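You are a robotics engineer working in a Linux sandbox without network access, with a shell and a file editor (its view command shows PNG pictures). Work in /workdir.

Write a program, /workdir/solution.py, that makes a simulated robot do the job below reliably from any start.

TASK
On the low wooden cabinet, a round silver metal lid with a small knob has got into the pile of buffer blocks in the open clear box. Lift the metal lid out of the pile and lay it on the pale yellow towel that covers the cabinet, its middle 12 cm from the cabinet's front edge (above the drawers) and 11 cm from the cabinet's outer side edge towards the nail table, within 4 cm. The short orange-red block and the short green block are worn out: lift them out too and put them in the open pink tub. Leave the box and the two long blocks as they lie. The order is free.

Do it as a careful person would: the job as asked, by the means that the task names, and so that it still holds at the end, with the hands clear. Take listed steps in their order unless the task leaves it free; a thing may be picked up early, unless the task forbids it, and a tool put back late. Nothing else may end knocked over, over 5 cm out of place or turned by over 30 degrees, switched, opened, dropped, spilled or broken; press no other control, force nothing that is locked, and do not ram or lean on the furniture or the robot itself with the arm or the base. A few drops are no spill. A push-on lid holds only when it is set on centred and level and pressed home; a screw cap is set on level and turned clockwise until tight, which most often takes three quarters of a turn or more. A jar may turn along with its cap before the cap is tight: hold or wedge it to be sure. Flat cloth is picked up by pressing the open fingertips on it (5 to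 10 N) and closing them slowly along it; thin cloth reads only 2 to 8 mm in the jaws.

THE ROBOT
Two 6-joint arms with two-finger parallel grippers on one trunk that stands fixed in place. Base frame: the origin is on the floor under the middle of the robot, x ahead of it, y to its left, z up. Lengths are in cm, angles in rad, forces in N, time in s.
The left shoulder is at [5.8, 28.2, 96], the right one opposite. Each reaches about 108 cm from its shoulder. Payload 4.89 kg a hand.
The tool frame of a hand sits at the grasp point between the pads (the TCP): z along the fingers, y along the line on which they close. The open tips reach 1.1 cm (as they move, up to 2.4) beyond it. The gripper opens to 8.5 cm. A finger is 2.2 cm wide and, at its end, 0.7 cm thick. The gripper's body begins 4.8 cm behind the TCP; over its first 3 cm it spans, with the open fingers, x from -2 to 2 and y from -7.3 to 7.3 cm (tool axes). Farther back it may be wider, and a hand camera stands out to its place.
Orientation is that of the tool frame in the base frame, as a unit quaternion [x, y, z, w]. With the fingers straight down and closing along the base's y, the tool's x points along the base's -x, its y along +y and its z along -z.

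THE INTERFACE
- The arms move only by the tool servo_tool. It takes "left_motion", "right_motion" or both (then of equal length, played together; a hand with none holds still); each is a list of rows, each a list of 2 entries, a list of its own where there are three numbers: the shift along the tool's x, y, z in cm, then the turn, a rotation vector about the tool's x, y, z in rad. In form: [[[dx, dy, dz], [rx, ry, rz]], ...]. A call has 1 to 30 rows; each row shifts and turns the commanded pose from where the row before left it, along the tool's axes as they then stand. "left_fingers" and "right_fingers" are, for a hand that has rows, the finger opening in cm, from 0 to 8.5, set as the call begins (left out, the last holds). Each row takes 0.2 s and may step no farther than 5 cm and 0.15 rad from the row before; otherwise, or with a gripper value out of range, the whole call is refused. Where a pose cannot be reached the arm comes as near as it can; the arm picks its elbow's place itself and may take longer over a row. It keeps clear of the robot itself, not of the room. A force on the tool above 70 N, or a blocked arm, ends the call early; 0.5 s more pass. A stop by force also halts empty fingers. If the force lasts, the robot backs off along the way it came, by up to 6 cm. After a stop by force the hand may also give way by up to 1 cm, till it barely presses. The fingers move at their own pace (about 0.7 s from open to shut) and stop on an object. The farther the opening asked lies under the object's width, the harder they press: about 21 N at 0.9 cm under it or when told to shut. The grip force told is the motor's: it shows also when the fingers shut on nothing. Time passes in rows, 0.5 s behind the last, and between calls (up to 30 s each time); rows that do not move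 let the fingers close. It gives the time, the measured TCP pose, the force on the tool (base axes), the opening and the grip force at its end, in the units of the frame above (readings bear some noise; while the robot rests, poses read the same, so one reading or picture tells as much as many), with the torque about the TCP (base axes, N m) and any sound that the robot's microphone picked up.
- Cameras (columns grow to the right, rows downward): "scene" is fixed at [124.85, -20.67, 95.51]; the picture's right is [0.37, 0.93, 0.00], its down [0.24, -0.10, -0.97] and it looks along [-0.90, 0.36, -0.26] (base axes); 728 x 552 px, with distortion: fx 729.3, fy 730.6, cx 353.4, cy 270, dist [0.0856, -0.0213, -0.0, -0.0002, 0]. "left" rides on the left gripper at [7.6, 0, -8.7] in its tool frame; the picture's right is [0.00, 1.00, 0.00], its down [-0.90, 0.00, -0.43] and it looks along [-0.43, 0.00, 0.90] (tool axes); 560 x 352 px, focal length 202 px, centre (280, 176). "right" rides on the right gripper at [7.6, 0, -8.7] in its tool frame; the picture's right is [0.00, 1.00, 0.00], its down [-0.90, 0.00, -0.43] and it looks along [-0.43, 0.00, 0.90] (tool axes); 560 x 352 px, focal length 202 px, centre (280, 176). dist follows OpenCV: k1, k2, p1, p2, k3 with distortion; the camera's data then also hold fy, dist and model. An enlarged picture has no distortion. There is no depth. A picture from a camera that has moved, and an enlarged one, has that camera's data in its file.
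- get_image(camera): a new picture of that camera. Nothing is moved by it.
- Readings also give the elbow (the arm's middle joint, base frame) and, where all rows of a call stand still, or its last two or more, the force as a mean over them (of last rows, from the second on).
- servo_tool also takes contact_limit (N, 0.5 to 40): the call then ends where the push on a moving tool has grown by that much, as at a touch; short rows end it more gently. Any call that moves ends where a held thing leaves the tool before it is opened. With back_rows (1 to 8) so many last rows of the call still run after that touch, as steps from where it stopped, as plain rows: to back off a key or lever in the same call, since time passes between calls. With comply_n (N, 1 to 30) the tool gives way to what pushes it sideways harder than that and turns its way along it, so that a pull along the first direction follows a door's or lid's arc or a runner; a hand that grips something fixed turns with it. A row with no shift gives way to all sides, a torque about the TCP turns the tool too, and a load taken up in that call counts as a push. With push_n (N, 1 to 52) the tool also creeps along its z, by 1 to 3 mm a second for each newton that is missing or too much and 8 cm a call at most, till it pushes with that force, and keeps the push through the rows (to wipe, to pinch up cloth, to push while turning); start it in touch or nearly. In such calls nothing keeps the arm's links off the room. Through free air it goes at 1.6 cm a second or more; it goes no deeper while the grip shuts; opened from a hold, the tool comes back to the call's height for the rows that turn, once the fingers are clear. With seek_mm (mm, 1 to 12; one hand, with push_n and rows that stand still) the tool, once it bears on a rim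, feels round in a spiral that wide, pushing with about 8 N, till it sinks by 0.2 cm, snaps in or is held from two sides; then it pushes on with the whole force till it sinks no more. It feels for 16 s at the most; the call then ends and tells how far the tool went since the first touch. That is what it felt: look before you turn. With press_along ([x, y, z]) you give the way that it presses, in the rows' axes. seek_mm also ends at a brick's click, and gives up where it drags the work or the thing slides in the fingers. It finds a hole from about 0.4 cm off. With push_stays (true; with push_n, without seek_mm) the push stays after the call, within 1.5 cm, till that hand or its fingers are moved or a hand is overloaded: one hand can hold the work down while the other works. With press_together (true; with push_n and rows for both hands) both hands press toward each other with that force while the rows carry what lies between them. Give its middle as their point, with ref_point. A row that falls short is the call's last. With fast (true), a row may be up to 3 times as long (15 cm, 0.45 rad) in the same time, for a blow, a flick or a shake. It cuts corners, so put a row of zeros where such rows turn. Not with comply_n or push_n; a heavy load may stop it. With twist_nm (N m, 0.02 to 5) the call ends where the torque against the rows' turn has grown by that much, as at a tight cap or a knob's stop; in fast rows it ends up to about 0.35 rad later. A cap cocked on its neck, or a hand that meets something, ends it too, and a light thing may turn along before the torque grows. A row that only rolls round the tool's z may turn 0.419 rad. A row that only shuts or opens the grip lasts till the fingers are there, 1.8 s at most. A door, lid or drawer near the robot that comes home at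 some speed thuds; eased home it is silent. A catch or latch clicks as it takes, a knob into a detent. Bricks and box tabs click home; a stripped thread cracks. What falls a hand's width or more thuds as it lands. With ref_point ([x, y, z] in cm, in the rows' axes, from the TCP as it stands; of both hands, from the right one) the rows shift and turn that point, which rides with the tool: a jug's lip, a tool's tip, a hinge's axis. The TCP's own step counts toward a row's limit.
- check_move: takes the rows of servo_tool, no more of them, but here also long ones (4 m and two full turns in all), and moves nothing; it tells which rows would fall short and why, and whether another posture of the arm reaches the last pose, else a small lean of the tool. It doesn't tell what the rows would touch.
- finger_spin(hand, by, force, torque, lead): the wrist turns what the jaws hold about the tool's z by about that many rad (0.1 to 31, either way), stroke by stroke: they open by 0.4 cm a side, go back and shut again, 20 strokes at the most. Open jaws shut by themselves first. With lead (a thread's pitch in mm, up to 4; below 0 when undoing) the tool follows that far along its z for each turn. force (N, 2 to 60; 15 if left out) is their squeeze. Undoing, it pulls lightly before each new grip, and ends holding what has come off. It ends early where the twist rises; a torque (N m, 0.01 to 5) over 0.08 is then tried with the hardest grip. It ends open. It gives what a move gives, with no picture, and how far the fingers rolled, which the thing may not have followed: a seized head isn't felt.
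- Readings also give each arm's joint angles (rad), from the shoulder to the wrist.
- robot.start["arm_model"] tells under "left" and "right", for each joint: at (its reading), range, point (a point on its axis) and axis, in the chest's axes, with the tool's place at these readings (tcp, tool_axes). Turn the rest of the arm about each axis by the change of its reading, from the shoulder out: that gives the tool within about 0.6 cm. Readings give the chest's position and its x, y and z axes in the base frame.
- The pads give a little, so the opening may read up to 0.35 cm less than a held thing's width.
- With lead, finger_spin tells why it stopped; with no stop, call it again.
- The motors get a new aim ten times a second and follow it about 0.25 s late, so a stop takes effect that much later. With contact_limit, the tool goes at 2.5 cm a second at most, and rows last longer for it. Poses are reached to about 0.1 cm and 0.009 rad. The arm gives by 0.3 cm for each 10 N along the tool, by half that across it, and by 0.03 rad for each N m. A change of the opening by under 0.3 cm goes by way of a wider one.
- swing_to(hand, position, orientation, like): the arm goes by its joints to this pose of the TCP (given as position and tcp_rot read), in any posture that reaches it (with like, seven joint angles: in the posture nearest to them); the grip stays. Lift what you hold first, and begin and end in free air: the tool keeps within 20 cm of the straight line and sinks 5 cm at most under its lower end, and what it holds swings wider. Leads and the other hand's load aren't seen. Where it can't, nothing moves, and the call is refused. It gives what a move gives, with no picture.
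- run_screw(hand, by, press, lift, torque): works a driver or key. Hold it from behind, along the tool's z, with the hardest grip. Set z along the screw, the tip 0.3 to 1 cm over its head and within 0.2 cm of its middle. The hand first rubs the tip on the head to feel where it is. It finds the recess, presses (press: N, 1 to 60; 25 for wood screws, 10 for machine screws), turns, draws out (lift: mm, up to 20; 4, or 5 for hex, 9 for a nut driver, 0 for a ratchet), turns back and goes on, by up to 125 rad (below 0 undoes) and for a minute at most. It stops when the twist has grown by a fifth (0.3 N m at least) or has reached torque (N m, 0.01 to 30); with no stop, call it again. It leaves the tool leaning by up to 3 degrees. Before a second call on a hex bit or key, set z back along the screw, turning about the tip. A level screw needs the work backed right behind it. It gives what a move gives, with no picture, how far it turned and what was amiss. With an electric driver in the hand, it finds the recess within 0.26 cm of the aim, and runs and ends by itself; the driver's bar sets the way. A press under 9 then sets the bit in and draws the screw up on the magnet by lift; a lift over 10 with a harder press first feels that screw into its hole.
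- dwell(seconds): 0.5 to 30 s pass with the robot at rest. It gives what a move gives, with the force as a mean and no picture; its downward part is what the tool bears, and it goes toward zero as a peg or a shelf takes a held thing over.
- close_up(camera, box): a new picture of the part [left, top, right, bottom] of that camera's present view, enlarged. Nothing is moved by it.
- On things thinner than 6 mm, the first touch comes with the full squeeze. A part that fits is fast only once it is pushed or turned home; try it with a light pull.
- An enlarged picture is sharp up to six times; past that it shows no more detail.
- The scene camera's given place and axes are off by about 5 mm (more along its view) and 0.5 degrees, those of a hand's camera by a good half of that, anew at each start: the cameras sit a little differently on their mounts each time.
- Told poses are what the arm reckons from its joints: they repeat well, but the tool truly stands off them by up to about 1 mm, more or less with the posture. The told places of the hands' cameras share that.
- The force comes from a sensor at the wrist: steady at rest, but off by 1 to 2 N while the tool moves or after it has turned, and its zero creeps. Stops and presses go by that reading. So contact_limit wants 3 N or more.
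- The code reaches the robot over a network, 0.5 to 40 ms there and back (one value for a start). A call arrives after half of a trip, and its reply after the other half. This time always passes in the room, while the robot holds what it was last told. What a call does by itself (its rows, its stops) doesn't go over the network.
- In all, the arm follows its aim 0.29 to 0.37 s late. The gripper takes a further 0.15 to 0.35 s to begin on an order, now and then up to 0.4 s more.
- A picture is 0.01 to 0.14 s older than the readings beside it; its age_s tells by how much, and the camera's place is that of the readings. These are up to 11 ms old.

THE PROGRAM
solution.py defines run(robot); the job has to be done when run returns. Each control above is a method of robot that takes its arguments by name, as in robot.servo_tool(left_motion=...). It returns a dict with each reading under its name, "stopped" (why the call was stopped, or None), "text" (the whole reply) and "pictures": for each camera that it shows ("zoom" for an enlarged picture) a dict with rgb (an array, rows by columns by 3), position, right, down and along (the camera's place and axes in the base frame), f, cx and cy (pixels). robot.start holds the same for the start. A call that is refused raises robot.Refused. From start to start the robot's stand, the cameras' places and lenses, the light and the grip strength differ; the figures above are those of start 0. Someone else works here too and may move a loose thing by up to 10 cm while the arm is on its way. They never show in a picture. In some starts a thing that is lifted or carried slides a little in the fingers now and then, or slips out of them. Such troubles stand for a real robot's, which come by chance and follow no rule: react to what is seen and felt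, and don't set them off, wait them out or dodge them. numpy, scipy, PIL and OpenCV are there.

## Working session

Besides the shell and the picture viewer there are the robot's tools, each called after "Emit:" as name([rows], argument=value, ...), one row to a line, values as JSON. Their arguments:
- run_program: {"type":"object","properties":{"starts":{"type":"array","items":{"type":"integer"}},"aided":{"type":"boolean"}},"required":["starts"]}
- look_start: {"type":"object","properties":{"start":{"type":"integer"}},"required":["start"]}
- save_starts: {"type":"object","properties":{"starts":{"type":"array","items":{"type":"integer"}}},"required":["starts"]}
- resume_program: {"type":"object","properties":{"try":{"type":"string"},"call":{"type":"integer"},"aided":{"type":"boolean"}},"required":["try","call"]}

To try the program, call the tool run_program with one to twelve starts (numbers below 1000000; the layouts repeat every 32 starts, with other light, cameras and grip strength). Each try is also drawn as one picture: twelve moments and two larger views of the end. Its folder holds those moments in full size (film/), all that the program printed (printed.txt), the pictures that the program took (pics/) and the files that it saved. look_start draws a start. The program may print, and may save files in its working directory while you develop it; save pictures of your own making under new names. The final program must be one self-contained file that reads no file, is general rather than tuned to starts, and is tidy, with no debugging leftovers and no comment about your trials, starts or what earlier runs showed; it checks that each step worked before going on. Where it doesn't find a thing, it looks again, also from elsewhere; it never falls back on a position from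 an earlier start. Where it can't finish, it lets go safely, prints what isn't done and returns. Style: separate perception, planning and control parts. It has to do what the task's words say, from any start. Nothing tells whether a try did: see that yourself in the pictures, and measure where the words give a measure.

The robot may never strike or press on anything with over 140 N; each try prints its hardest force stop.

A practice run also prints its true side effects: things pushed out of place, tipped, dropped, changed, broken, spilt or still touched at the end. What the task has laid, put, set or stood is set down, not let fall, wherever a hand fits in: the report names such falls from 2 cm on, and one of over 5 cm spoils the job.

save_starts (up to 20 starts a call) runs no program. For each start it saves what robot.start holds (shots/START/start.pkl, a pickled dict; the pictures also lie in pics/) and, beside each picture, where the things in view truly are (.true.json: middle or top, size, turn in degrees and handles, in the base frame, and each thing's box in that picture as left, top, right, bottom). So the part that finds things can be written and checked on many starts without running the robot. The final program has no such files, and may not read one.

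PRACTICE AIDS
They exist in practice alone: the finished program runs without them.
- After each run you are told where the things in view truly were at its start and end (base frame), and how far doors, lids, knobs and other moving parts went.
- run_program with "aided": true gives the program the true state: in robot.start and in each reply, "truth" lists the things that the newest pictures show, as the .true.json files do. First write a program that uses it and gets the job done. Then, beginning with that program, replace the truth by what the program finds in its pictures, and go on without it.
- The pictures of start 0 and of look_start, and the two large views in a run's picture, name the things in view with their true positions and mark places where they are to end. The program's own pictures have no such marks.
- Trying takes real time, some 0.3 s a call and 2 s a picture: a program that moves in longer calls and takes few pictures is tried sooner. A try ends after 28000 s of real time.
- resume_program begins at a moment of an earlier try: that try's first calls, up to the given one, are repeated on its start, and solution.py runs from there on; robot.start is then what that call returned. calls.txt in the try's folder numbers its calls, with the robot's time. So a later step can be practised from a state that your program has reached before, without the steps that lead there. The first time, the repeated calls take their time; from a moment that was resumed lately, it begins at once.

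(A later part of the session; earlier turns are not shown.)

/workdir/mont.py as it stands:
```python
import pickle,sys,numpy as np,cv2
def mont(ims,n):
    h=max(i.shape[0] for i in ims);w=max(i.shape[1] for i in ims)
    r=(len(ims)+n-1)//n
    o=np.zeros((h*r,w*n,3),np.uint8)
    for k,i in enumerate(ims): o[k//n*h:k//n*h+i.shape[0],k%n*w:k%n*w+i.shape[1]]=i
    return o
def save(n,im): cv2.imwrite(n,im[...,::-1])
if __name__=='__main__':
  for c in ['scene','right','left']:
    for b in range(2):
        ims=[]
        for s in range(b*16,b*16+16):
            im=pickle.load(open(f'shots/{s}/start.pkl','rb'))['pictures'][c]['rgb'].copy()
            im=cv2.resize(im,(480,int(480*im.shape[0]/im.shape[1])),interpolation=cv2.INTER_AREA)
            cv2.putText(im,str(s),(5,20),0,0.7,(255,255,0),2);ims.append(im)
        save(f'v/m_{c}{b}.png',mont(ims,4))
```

View /workdir/v/m_scene0.png

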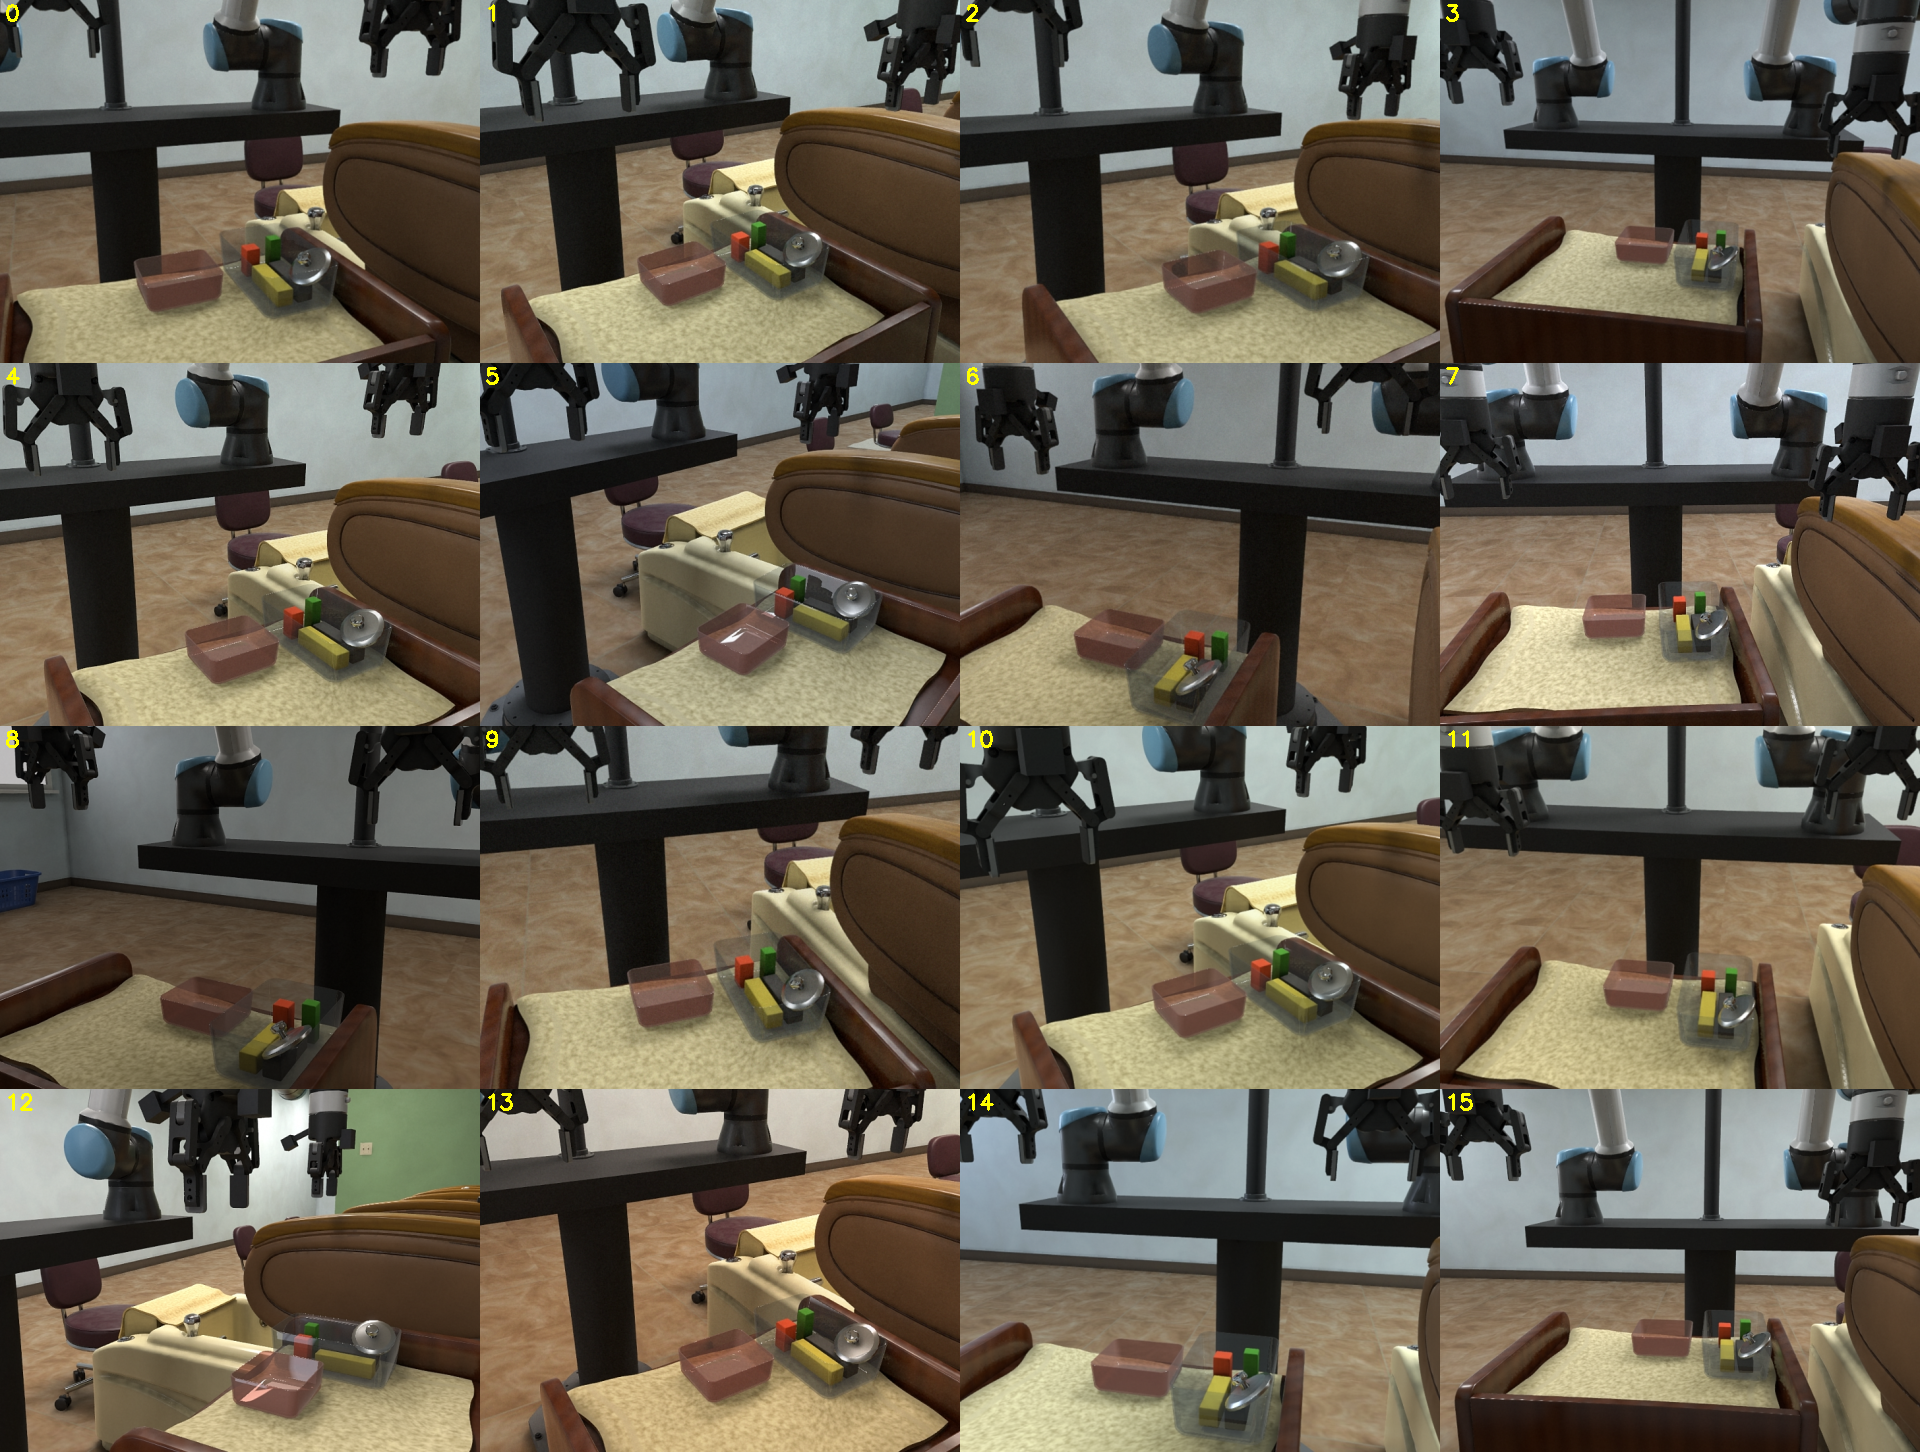

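```bash
cd /workdir; cat > summ.py <<'E'
import pickle,json,numpy as np
for s in range(32):
    d=pickle.load(open(f'shots/{s}/start.pkl','rb'))
    T={}
    for c in ['scene','left','right']:
        for t in json.load(open(f'shots/{s}/pics/000_{c}.true.json'))['things']: T[t['name']]=t
    o=np.array(T['cream cabinet towel']['centre'])
    print(s,o[:2],d['left_position'],d['right_position'],' '.join(n[:2]+str(np.round(np.array(T[n]['centre'])-o,1)[:2].tolist()) for n in ['plug','green buffer block','orange buffer block','pink tub']),T['clear tool box']['yaw'],d['pictures']['right']['f'])
print(set(T))
E
python3 summ.py; cat shots/6/pics/*true.json | tr '{' '\n' | grep "first cab"
```

```text
0 [69.2 -3.4] [71.07, 27.69, 92.88] [53.48, -16.8, 95.43] pl[1.0, 16.9] gr[-9.0, 16.7] or[-9.0, 12.6] pi[-8.0, 0.3] 0.0 201.7
1 [64.2 -3.4] [70.77, 29.77, 88.33] [68.44, -20.11, 92.33] pl[1.0, 16.9] gr[-9.0, 16.7] or[-9.0, 12.6] pi[-8.0, 0.3] 0.0 201.7
2 [69.2  1.6] [62.17, 33.94, 85.59] [56.57, -21.75, 94.24] pl[1.0, 16.9] gr[-9.0, 16.7] or[-9.0, 12.6] pi[-8.0, 0.3] 0.0 201.7
3 [64.2  1.6] [65.01, 41.17, 86.51] [69.53, -23.39, 94.29] pl[1.0, 16.9] gr[-9.0, 16.7] or[-9.0, 12.6] pi[-8.0, 0.3] 0.0 201.7
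4 [74.2  1.6] [62.46, 37.13, 92.48] [57.73, -16.27, 89.9] pl[1.0, 16.9] gr[-9.0, 16.7] or[-9.0, 12.6] pi[-8.0, 0.3] 0.0 201.7
5 [74.2 -3.4] [59.2, 26.78, 88.56] [54.75, -25.73, 94.47] pl[1.0, 16.9] gr[-9.0, 16.7] or[-9.0, 12.6] pi[-8.0, 0.3] 0.0 201.7
6 [69.2 -8.4] [55.11, 24.7, 95.75] [56.84, -28.88, 87.71] pl[1.0, 16.9] gr[-9.0, 16.7] or[-9.0, 12.6] pi[-8.0, 0.3] 0.0 201.7
7 [64.2 -8.4] [72.47, 28.45, 87.15] [56.02, -30.36, 86.81] pl[1.0, 16.9] gr[-9.0, 16.7] or[-9.0, 12.6] pi[-8.0, 0.3] 0.0 201.7
8 [69.2 -3.4] [59.44, 24.5, 91.43] [66.58, -25.92, 92.68] pl[1.0, 16.9] gr[-9.0, 16.7] or[-9.0, 12.6] pi[-8.0, 0.3] 0.0 201.7
9 [64.2 -3.4] [57.25, 30.28, 94.19] [53.62, -16.07, 92.39] pl[1.0, 16.9] gr[-9.0, 16.7] or[-9.0, 12.6] pi[-8.0, 0.3] 0.0 201.7
10 [69.2  1.6] [55.08, 29.84, 90.9] [67.71, -19.68, 88.79] pl[1.0, 16.9] gr[-9.0, 16.7] or[-9.0, 12.6] pi[-8.0, 0.3] 0.0 201.7
11 [64.2  1.6] [57.45, 35.21, 95.18] [58.64, -21.85, 87.93] pl[1.0, 16.9] gr[-9.0, 16.7] or[-9.0, 12.6] pi[-8.0, 0.3] 0.0 201.7
12 [74.2  1.6] [59.52, 39.88, 87.88] [64.7, -11.74, 88.21] pl[1.0, 16.9] gr[-9.0, 16.7] or[-9.0, 12.6] pi[-8.0, 0.3] 0.0 201.7
13 [74.2 -3.4] [65.82, 24.15, 91.34] [55.27, -24.5, 93.32] pl[1.0, 16.9] gr[-9.0, 16.7] or[-9.0, 12.6] pi[-8.0, 0.3] 0.0 201.7
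14 [69.2 -8.4] [57.37, 22.33, 90.7] [63.44, -27.07, 92.55] pl[1.0, 16.9] gr[-9.0, 16.7] or[-9.0, 12.6] pi[-8.0, 0.3] 0.0 201.7
15 [64.2 -8.4] [61.92, 26.58, 86.8] [69.33, -34.68, 94.38] pl[1.0, 16.9] gr[-9.0, 16.7] or[-9.0, 12.6] pi[-8.0, 0.3] 0.0 201.7
16 [69.2 -3.4] [59.7, 36.22, 91.13] [56.23, -21.95, 96.17] pl[1.0, 16.9] gr[-9.0, 16.7] or[-9.0, 12.6] pi[-8.0, 0.3] 0.0 201.7
17 [64.2 -3.4] [55.73, 28.27, 86.85] [70.46, -17.6, 87.7] pl[1.0, 16.9] gr[-9.0, 16.7] or[-9.0, 12.6] pi[-8.0, 0.3] 0.0 201.7
18 [69.2  1.6] [60.99, 32.17, 93.81] [55.03, -10.26, 93.73] pl[1.0, 16.9] gr[-9.0, 16.7] or[-9.0, 12.6] pi[-8.0, 0.3] 0.0 201.7
19 [64.2  1.6] [51.47, 36.5, 89.03] [66.64, -18.02, 85.66] pl[1.0, 16.9] gr[-9.0, 16.7] or[-9.0, 12.6] pi[-8.0, 0.3] 0.0 201.7
20 [74.2  1.6] [53.16, 37.63, 94.39] [54.61, -12.58, 90.45] pl[1.0, 16.9] gr[-9.0, 16.7] or[-9.0, 12.6] pi[-8.0, 0.3] 0.0 201.7
21 [74.2 -3.4] [55.42, 33.3, 88.73] [68.64, -29.81, 88.19] pl[1.0, 16.9] gr[-9.0, 16.7] or[-9.0, 12.6] pi[-8.0, 0.3] 0.0 201.7
22 [69.2 -8.4] [68.71, 30.56, 95.48] [59.26, -25.23, 92.5] pl[1.0, 16.9] gr[-9.0, 16.7] or[-9.0, 12.6] pi[-8.0, 0.3] 0.0 201.7
23 [64.2 -8.4] [69.25, 26.55, 86.12] [68.82, -39.97, 86.67] pl[1.0, 16.9] gr[-9.0, 16.7] or[-9.0, 12.6] pi[-8.0, 0.3] 0.0 201.7
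24 [74.2 -3.4] [69.44, 27.12, 91.66] [68.12, -24.14, 86.26] pl[1.0, 16.9] gr[-9.0, 16.7] or[-9.0, 12.6] pi[-8.0, 0.3] 0.0 201.7
25 [69.2 -8.4] [67.8, 33.35, 89.19] [62.35, -25.82, 88.44] pl[1.0, 16.9] gr[-9.0, 16.7] or[-9.0, 12.6] pi[-8.0, 0.3] 0.0 201.7
26 [64.2 -8.4] [71.75, 35.78, 86.02] [73.78, -32.06, 95.0] pl[1.0, 16.9] gr[-9.0, 16.7] or[-9.0, 12.6] pi[-8.0, 0.3] 0.0 201.7
27 [69.2 -8.4] [63.3, 25.45, 87.62] [71.47, -35.17, 85.75] pl[1.0, 16.9] gr[-9.0, 16.7] or[-9.0, 12.6] pi[-8.0, 0.3] 0.0 201.7
28 [64.2 -8.4] [66.39, 22.49, 88.16] [55.34, -24.99, 92.78] pl[1.0, 16.9] gr[-9.0, 16.7] or[-9.0, 12.6] pi[-8.0, 0.3] 0.0 201.7
29 [69.2 -8.4] [68.53, 23.8, 86.26] [61.45, -29.16, 93.77] pl[1.0, 16.9] gr[-9.0, 16.7] or[-9.0, 12.6] pi[-8.0, 0.3] 0.0 201.7
30 [64.2 -8.4] [61.3, 19.31, 94.3] [62.32, -32.31, 88.5] pl[1.0, 16.9] gr[-9.0, 16.7] or[-9.0, 12.6] pi[-8.0, 0.3] 0.0 201.7
31 [64.2 -8.4] [62.34, 17.45, 87.71] [66.5, -24.07, 92.33] pl[1.0, 16.9] gr[-9.0, 16.7] or[-9.0, 12.6] pi[-8.0, 0.3] 0.0 201.7
{'plug', 'orange buffer block', 'grey buffer block', 'pink tub', 'cream cabinet towel', 'clear tool box', 'yellow buffer block', 'green buffer block', 'first chair outer armrest'}
"name": "first cabinet top drawer", "centre": [66.1, -8.7, 49.8], "handles": [[50.2, -8.7, 51.7]], "moves": "slides", "axis": [-1.0, 0.0, 0.0], "now": 0.0, "shut_open": [0.0, 26.0], "box": [49, 89, 235, 105]}]}
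"name": "first cabinet top drawer", "centre": [66.1, -8.7, 49.8], "handles": [[50.2, -8.7, 51.7]], "moves": "slides", "axis": [-1.0, 0.0, 0.0], "now": 0.0, "shut_open": [0.0, 26.0], "box": [273, 81, 488, 100]}]}
"name": "first cabinet top drawer", "centre": [66.1, -8.7, 49.8], "handles": [[50.2, -8.7, 51.7]], "moves": "slides", "axis": [-1.0, 0.0, 0.0], "now": 0.0, "shut_open": [0.0, 26.0]}]}
```

View /workdir/v/m_right0.png

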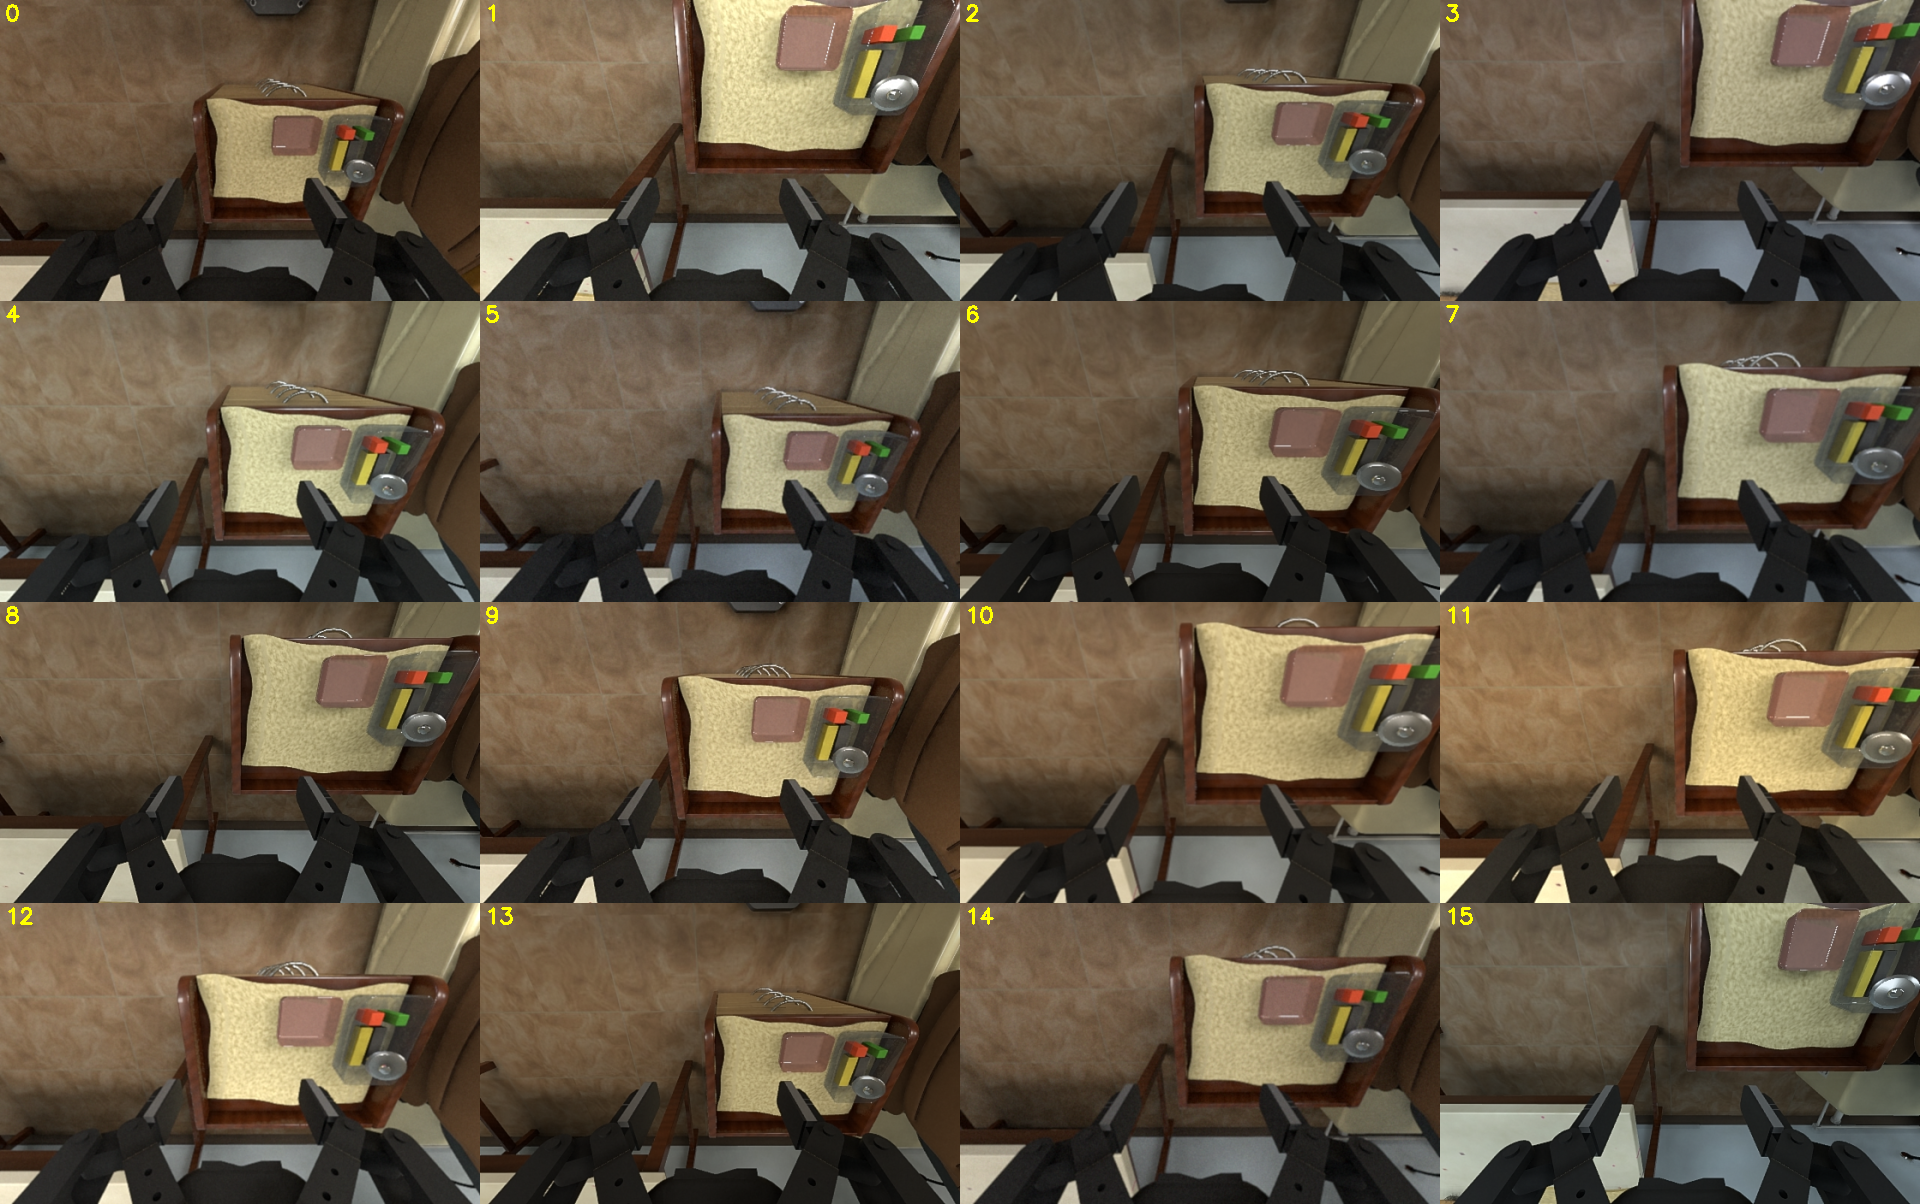

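```bash
cd /workdir; cat > solution.py <<'E'
import numpy as np, pickle
from scipy.spatial.transform import Rotation as Rot
def frame(z, y):
    z=np.array(z,float); z/=np.linalg.norm(z); y=np.array(y,float); y-=z*(y@z); y/=np.linalg.norm(y)
    return np.column_stack([np.cross(y,z),y,z])
def down(yaw): return Rot.from_euler('z',yaw,degrees=True).as_matrix()@frame([0,0,-1],[0,1,0])
class Arm:
    def __init__(s,robot,side): s.r=robot; s.side=side; s.last=robot.start
    @property
    def p(s): return np.array(s.last[s.side+'_position'])
    @property
    def R(s): return Rot.from_quat(s.last[s.side+'_tcp_rot']).as_matrix()
    def go(s,p,R=None,step=3,fingers=None,hold=0,**k):
        p0,R0=s.p,s.R
        R=R0 if R is None else R
        rv=Rot.from_matrix(R0.T@R).as_rotvec(); d=np.array(p)-p0
        n=int(max(1,np.ceil(np.linalg.norm(d)/step),np.ceil(np.linalg.norm(rv)/0.13)))
        rows=[]
        for i in range(n):
            Ri=R0@Rot.from_rotvec(rv*i/n).as_matrix()
            rows.append([(Ri.T@d/n).tolist(),(rv/n).tolist()])
        rows+=[[[0,0,0],[0,0,0]]]*hold
        for i in range(0,len(rows),30):
            a={s.side+'_motion':rows[i:i+30]}
            if fingers is not None: a[s.side+'_fingers']=fingers
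            s.last=s.r.servo_tool(**a,**k)
        print('go',np.round(p,2),'->',s.p,'rot err',np.round(Rot.from_matrix(s.R.T@R).magnitude(),4),s.last['stopped'],s.last[s.side+'_contact_force'],s.last[s.side+'_grip_width'],s.last[s.side+'_finger_force'],s.last['time_s'],list(s.last['pictures']))
def run(robot):
    T={t['name']:t for t in robot.start['truth']} if isinstance(robot.start['truth'],list) else None
    if T is None: print(robot.start['truth']); T={t['name']:t for t in robot.start['truth']['things']}
    L=Arm(robot,'left'); A=Arm(robot,'right')
    shots=[]
    def shot(name,box=None,cam='right'):
        r=robot.get_image(camera=cam) if box is None else robot.close_up(camera=cam,box=box)
        shots.append((name,r)); print(name,{c:{k:(v if k!='rgb' else v.shape) for k,v in p.items()} for c,p in r['pictures'].items()},r.get('time_s'))
        return r
    L.go([50,45,100])
    b=np.array(T['clear tool box']['centre']); lid=np.array(T['plug']['centre'])
    A.go([b[0]-6,b[1]-15,84],down(0)); r=shot('over'); print(r['text']); print(list(r))
    shot('overz',[140,88,420,264])
    print(A.last['text'])
    A.go([b[0]-3,b[1],76],down(0)); shot('box'); shot('boxz',[180,70,380,270])
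    n=np.array([0,-np.sin(np.radians(37)),np.cos(np.radians(37))])
    R=frame(-n,[-1,0,0])
    print('tool x',R[:,0])
    R2=frame(-n,[1,0,0])
    A.go(lid+n*9,R2); shot('lid'); shot('lidz',[220,100,340,220])
    shot('scene',cam='scene')
    shot('scenez',[420,360,530,450],cam='scene')
    A.go(lid+n*9,R2,fingers=3,hold=4); shot('lid3')
    A.go(lid+n*9,R2,fingers=0,hold=4); shot('lid0')
    A.go([b[0]-3,b[1]-12,74],down(-70),fingers=4); shot('scene2',cam='scene'); shot('h')
    A.go([b[0]-3,b[1]-12,74],down(20),fingers=4); shot('scene3',cam='scene'); shot('h2')
    pickle.dump(shots,open('shots.pkl','wb'))
E
```

```text
(no output)
```

Emit:
run_program(starts=[0], aided=true)

```text
start 0: the program ran to its end; ended at 19 s after 22 calls; force stops 0; side effects: none; picture: runs/003_start0/film.png
truly, at the start (base frame, cm): plug middle [70.2, 13.5, 66.0], turned 1.0 degrees; cream cabinet towel middle [69.2, -3.4, 59.8], its own corners [[52.7, -25.2, 59.8], [82.7, -25.5, 60.1], [84.3, 16.7, 59.8], [54.4, 17.3, 59.8]], 100% lying open; green buffer block middle [60.2, 13.3, 63.3], turned 0.0 degrees; pink tub middle [61.2, -3.1, 62.1], turned 0.0 degrees; orange buffer block middle [60.2, 9.2, 62.7], turned 0.0 degrees; first chair outer armrest middle [63.5, 43.8, 68.0], turned to -0.0 degrees (shut 0.0, open 100.0); grey buffer block middle [67.0, 12.7, 61.7], turned 1.0 degrees; clear tool box middle [65.0, 11.0, 63.3], turned 0.0 degrees; yellow buffer block middle [67.0, 9.6, 61.7], turned 0.0 degrees
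truly, at the end (base frame, cm): plug middle [70.2, 13.5, 66.0], turned 1.0 degrees; cream cabinet towel middle [69.2, -3.4, 59.8], its own corners [[52.7, -25.2, 59.8], [82.7, -25.5, 60.1], [84.3, 16.7, 59.8], [54.4, 17.3, 59.8]], 100% lying open; green buffer block middle [60.2, 13.3, 63.3], turned 0.0 degrees; pink tub middle [61.2, -3.1, 62.1], turned 0.0 degrees; orange buffer block middle [60.2, 9.2, 62.7], turned 0.0 degrees; yellow buffer block middle [67.0, 9.6, 61.7], turned 0.0 degrees; clear tool box middle [65.0, 11.0, 63.3], turned 0.0 degrees; grey buffer block middle [67.0, 12.7, 61.7], turned 1.0 degrees; first cabinet top drawer middle [66.1, -3.7, 49.8], slid to 0.0 (shut 0.0, open 26.0); first cabinet second drawer middle [66.1, -3.7, 40.2], slid to 0.0 (shut 0.0, open 26.0); first chair outer armrest middle [63.5, 43.8, 68.0], turned to -0.0 degrees (shut 0.0, open 100.0)
truly, parts that move: first chair outer armrest turns from 0 (shut) to 100 (open) degrees: -0 at the start, -0 to -0 on the way, -0 at the end; first cabinet top drawer slides from 0 (shut) to 260 (open) mm: 0 at the start, 0 to 0 on the way, 0 at the end; first cabinet second drawer slides from 0 (shut) to 260 (open) mm: 0 at the start, 0 to 0 on the way, 0 at the end
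ne
scenez {'zoom': {'position': array([124.85, -20.67,  95.51]), 'right': array([0.3721, 0.9282, 0.    ]), 'down': array([ 0.2407, -0.0965, -0.9658]), 'along': array([-0.8964,  0.3594, -0.2593]), 'f': 4480.7, 'cx': -378.7, 'cy': -548.8, 'age_s': 0.076, 'rgb': (549, 728, 3)}} None
go [70.2   8.08 73.19] -> [70.18  8.1  73.23] rot err 0.0058 None [-4.7, 5.6, -2.6] 3.04 0.1 11.7 []
lid3 {'right': {'position': array([70.19,  9.04, 84.8 ]), 'right': array([1.    , 0.0047, 0.0039]), 'down': array([ 0.0054, -0.9808, -0.195 ]), 'along': array([ 0.003 ,  0.1951, -0.9808]), 'f': 201.7, 'cx': 280.0, 'cy': 176.0, 'age_s': 0.08, 'rgb': (352, 560, 3)}} None
go [70.2   8.08 73.19] -> [70.29  8.06 73.24] rot err 0.0073 None [-4.2, 5.9, -2.1] 0.0 15.6 13.4 []
lid0 {'right': {'position': array([70.36,  9.  , 84.81]), 'right': array([ 1.    , -0.0033, -0.0034]), 'down': array([-0.0039, -0.9801, -0.1988]), 'along': array([-0.0027,  0.1988, -0.9801]), 'f': 201.7, 'cx': 280.0, 'cy': 176.0, 'age_s': 0.084, 'rgb': (352, 560, 3)}} None
go [62. -1. 74.] -> [61.98 -1.03 73.92] rot err 0.0041 None [-4.7, 3.5, -2.9] 4.0 0.0 15.3 []
scene2 {'scene': {'position': array([124.85, -20.67,  95.51]), 'right': array([0.3721, 0.9282, 0.    ]), 'down': array([ 0.2407, -0.0965, -0.9658]), 'along': array([-0.8964,  0.3594, -0.2593]), 'f': 729.3, 'cx': 353.4, 'cy': 270.0, 'fy': 730.6, 'dist': array([ 0.0856, -0.0213, -0.    , -0.0002,  0.    ]), 'model': 'radial', 'age_s': 0.097, 'rgb': (552, 728, 3)}} None
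h {'right': {'position': array([59.32,  6.23, 82.71]), 'right': array([0.9388, 0.3446, 0.003 ]), 'down': array([ 0.3094, -0.8469,  0.4323]), 'along': array([ 0.1515, -0.4049, -0.9017]), 'f': 201.7, 'cx': 280.0, 'cy': 176.0, 'age_s': 0.104, 'rgb': (352, 560, 3)}} None
go [62. -1. 74.] -> [61.98 -0.99 74.01] rot err 0.0029 None [1.0, -0.8, 0.5] 4.0 0.0 18.6 []
scene3 {'scene': {'position': array([124.85, -20.67,  95.51]), 'right': array([0.3721, 0.9282, 0.    ]), 'down': array([ 0.2407, -0.0965, -0.9658]), 'along': array([-0.8964,  0.3594, -0.2593]), 'f': 729.3, 'cx': 353.4, 'cy': 270.0, 'fy': 730.6, 'dist': array([ 0.0856, -0.0213, -0.    , -0.0002,  0.    ]), 'model': 'radial', 'age_s': 0.082, 'rgb': (552, 728, 3)}} None
h2 {'right': {'position': array([54.78, -3.58, 82.72]), 'right': array([-3.418e-01,  9.398e-01, -7.000e-04]), 'down': array([0.8467, 0.3082, 0.4337]), 'along': array([ 0.4078,  0.1476, -0.9011]), 'f': 201.7, 'cx': 280.0, 'cy': 176.0, 'age_s': 0.089, 'rgb': (352, 560, 3)}} None
```

```bash
cd /workdir; ls -R runs/003_start0 | head -70; cut -c1-330 runs/003_start0/printed.txt | head -50; cat runs/003_start0/calls.txt | cut -c1-150
```

```text
runs/003_start0:
calls.txt
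film
film.png
pics
printed.txt
shots.pkl
solution.py

runs/003_start0/film:
00_0s.png
01_7s.png
02_7s.png
03_10s.png
04_10s.png
05_15s.png
06_15s.png
07_15s.png
08_15s.png
09_19s.png
10_19s.png
11_19s.png

runs/003_start0/pics:
000_left.json
000_left.png
000_right.json
000_right.png
000_scene.json
000_scene.png
003_right.json
003_right.png
004_zoom.json
004_zoom.png
007_right.json
007_right.png
008_zoom.json
008_zoom.png
010_right.json
010_right.png
011_zoom.json
011_zoom.png
012_scene.json
012_scene.png
013_zoom.json
013_zoom.png
015_right.json
015_right.png
017_right.json
017_right.png
020_scene.json
020_scene.png
021_right.json
021_right.png
023_scene.json
023_scene.png
024_right.json
024_right.png
go [ 50  45 100] -> [ 49.93  44.95 100.03] rot err 0.002 None [0.2, 0.1, -0.3] 8.52 0.1 2.8 []
go [59. -4. 84.] -> [58.98 -3.92 84.04] rot err 0.0028 None [-0.3, -0.5, -0.6] 8.52 0.2 4.8 []
over {'right': {'position': array([51.37, -3.83, 92.77]), 'right': array([ 0.001 ,  1.    , -0.0038]), 'down': array([9.023e-01, 7.000e-04, 4.311e-01]), 'along': array([ 0.4311, -0.0039, -0.9023]), 'f': 201.7, 'cx': 280.0, 'cy': 176.0, 'age_s': 0.087, 'rgb': (352, 560, 3)}} None
taken
['stopped', 'text', 'taken', 'truth', 'pictures']
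overz {'zoom': {'position': array([51.37, -3.83, 92.77]), 'right': array([ 0.001 ,  1.    , -0.0036]), 'down': array([9.022e-01, 6.000e-04, 4.313e-01]), 'along': array([ 0.4313, -0.0036, -0.9022]), 'f': 403.5, 'cx': 280.0, 'cy': 176.0, 'age_s': 0.084, 'rgb': (352, 560, 3)}} None
time_s: 4.8
left_position: [49.94, 44.94, 100.03]
left_tcp_rot: [0.0, 1.0, 0.0, -0.001]
left_contact_force: [0.2, 0.2, -0.3]
left_moment: [-0.02, 0.04, -0.01]
left_grip_width: 8.52
left_finger_force: 0.0
left_joint angles: [-0.375, -0.108, 0.0, 2.046, 1.936, 1.571, -0.375]
left_elbow: [2.01, 39.7, 138.29]
right_position: [58.98, -3.92, 84.04]
right_tcp_rot: [0.0, 1.0, -0.001, -0.001]
right_contact_force: [-0.3, -0.5, -0.6]
right_moment: [0.07, -0.04, 0.0]
right_grip_width: 8.52
right_finger_force: 0.2
right_joint angles: [0.417, 0.564, 0.0, 1.656, 2.217, 1.573, 0.417]
right_elbow: [26.5, -32.21, 131.92]
right joints allow a turn about the tool's z of: [2.618, -3.316]
chest position: [-0.03, 0.0, 95.99]
chest axes: [[1.0, 0.0001, 0.0001], [-0.0001, 1.0, 0.0], [-0.0001, 0.0, 1.0]]
go [62. 11. 76.] -> [62.09 10.98 75.92] rot err 0.0045 None [-0.1, -0.4, 0.0] 8.52 0.0 6.7 []
box {'right': {'position': array([54.48, 11.07, 84.67]), 'right': array([ 0.0012,  1.    , -0.0046]), 'down': array([9.026e-01, 9.000e-04, 4.304e-01]), 'along': array([ 0.4304, -0.0047, -0.9026]), 'f': 201.7, 'cx': 280.0, 'cy': 176.0, 'age_s': 0.088, 'rgb': (352, 560, 3)}} None
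boxz {'zoom': {'position': array([54.47, 11.07, 84.68]), 'right': array([ 0.0011,  1.    , -0.0043]), 'down': array([9.025e-01, 9.000e-04, 4.305e-01]), 'along': array([ 0.4305, -0.0044, -0.9025]), 'f': 355.1, 'cx': 280.0, 'cy': 186.6, 'age_s': 0.074, 'rgb': (352, 560, 3)}} None
tool x [-0.         -0.79863551 -0.60181502]
go [70.2   8.08 73.19] -> [70.15  8.1  73.22] rot err 0.008 None [-4.7, 5.9, -2.3] 8.52 0.1 9.9 []
lid {'right': {'position': array([70.13,  8.98, 84.79]), 'right': array([ 1.    , -0.0039,  0.0063]), 'down': array([-0.0026, -0.9792, -0.2027]), 'along': array([ 0.007 ,  0.2027, -0.9792]), 'f': 201.7, 'cx': 280.0, 'cy': 176.0, 'age_s': 0.076, 'rgb': (352, 560, 3)}} None
lidz {'zoom': {'position': array([70.13,  8.97, 84.79]), 'right': array([ 1.    , -0.0038,  0.0064]), 'down': array([-0.0025, -0.9792, -0.2027]), 'along': array([ 0.0071,  0.2027, -0.9792]), 'f': 591.8, 'cx': 280.0, 'cy': 222.9, 'age_s': 0.073, 'rgb': (352, 560, 3)}} None
scene {'scene': {'position': array([124.85, -20.67,  95.51]), 'right': array([0.3721, 0.9282, 0.    ]), 'down': array([ 0.2407, -0.0965, -0.9658]), 'along': array([-0.8964,  0.3594, -0.2593]), 'f': 729.3, 'cx': 353.4, 'cy': 270.0, 'fy': 730.6, 'dist': array([ 0.0856, -0.0213, -0.    , -0.0002,  0.    ]), 'model': 'radial', 'age_
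scenez {'zoom': {'position': array([124.85, -20.67,  95.51]), 'right': array([0.3721, 0.9282, 0.    ]), 'down': array([ 0.2407, -0.0965, -0.9658]), 'along': array([-0.8964,  0.3594, -0.2593]), 'f': 4480.7, 'cx': -378.7, 'cy': -548.8, 'age_s': 0.076, 'rgb': (549, 728, 3)}} None
go [70.2   8.08 73.19] -> [70.18  8.1  73.23] rot err 0.0058 None [-4.7, 5.6, -2.6] 3.04 0.1 11.7 []
lid3 {'right': {'position': array([70.19,  9.04, 84.8 ]), 'right': array([1.    , 0.0047, 0.0039]), 'down': array([ 0.0054, -0.9808, -0.195 ]), 'along': array([ 0.003 ,  0.1951, -0.9808]), 'f': 201.7, 'cx': 280.0, 'cy': 176.0, 'age_s': 0.08, 'rgb': (352, 560, 3)}} None
go [70.2   8.08 73.19] -> [70.29  8.06 73.24] rot err 0.0073 None [-4.2, 5.9, -2.1] 0.0 15.6 13.4 []
lid0 {'right': {'position': array([70.36,  9.  , 84.81]), 'right': array([ 1.    , -0.0033, -0.0034]), 'down': array([-0.0039, -0.9801, -0.1988]), 'along': array([-0.0027,  0.1988, -0.9801]), 'f': 201.7, 'cx': 280.0, 'cy': 176.0, 'age_s': 0.084, 'rgb': (352, 560, 3)}} None
go [62. -1. 74.] -> [61.98 -1.03 73.92] rot err 0.0041 None [-4.7, 3.5, -2.9] 4.0 0.0 15.3 []
scene2 {'scene': {'position': array([124.85, -20.67,  95.51]), 'right': array([0.3721, 0.9282, 0.    ]), 'down': array([ 0.2407, -0.0965, -0.9658]), 'along': array([-0.8964,  0.3594, -0.2593]), 'f': 729.3, 'cx': 353.4, 'cy': 270.0, 'fy': 730.6, 'dist': array([ 0.0856, -0.0213, -0.    , -0.0002,  0.    ]), 'model': 'radial', 'age
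h {'right': {'position': array([59.32,  6.23, 82.71]), 'right': array([0.9388, 0.3446, 0.003 ]), 'down': array([ 0.3094, -0.8469,  0.4323]), 'along': array([ 0.1515, -0.4049, -0.9017]), 'f': 201.7, 'cx': 280.0, 'cy': 176.0, 'age_s': 0.104, 'rgb': (352, 560, 3)}} None
go [62. -1. 74.] -> [61.98 -0.99 74.01] rot err 0.0029 None [1.0, -0.8, 0.5] 4.0 0.0 18.6 []
scene3 {'scene': {'position': array([124.85, -20.67,  95.51]), 'right': array([0.3721, 0.9282, 0.    ]), 'down': array([ 0.2407, -0.0965, -0.9658]), 'along': array([-0.8964,  0.3594, -0.2593]), 'f': 729.3, 'cx': 353.4, 'cy': 270.0, 'fy': 730.6, 'dist': array([ 0.0856, -0.0213, -0.    , -0.0002,  0.    ]), 'model': 'radial', 'age
h2 {'right': {'position': array([54.78, -3.58, 82.72]), 'right': array([-3.418e-01,  9.398e-01, -7.000e-04]), 'down': array([0.8467, 0.3082, 0.4337]), 'along': array([ 0.4078,  0.1476, -0.9011]), 'f': 201.7, 'cx': 280.0, 'cy': 176.0, 'age_s': 0.089, 'rgb': (352, 560, 3)}} None
1 2.8 s servo_tool
2 4.8 s servo_tool
3 4.8 s get_image
4 4.9 s close_up
5 6.7 s servo_tool
6 6.7 s get_image
7 6.7 s close_up
8 9.9 s servo_tool
9 10.0 s get_image
10 10.0 s close_up
11 10.0 s get_image
12 10.1 s close_up
13 11.7 s servo_tool
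14 11.7 s get_image
15 13.4 s servo_tool
16 13.4 s get_image
17 15.3 s servo_tool
18 15.3 s get_image
19 15.3 s get_image
20 18.6 s servo_tool
21 18.6 s get_image
22 18.6 s get_image
```

```bash
cd /workdir; cat > mm.py <<'E'
import sys,cv2
from mont import mont
out,n=sys.argv[1],int(sys.argv[2])
cv2.imwrite(out,mont([cv2.imread(f) for f in sys.argv[3:]],n))
E
cd runs/003_start0/pics; python3 /workdir/mm.py /workdir/v/a.png 3 003_right.png 004_zoom.png 007_right.png 008_zoom.png 010_right.png 011_zoom.png 015_right.png 017_right.png 021_right.png; python3 /workdir/mm.py /workdir/v/b.png 2 012_scene.png 013_zoom.png 020_scene.png 023_scene.png
```

```text
(no output)
```

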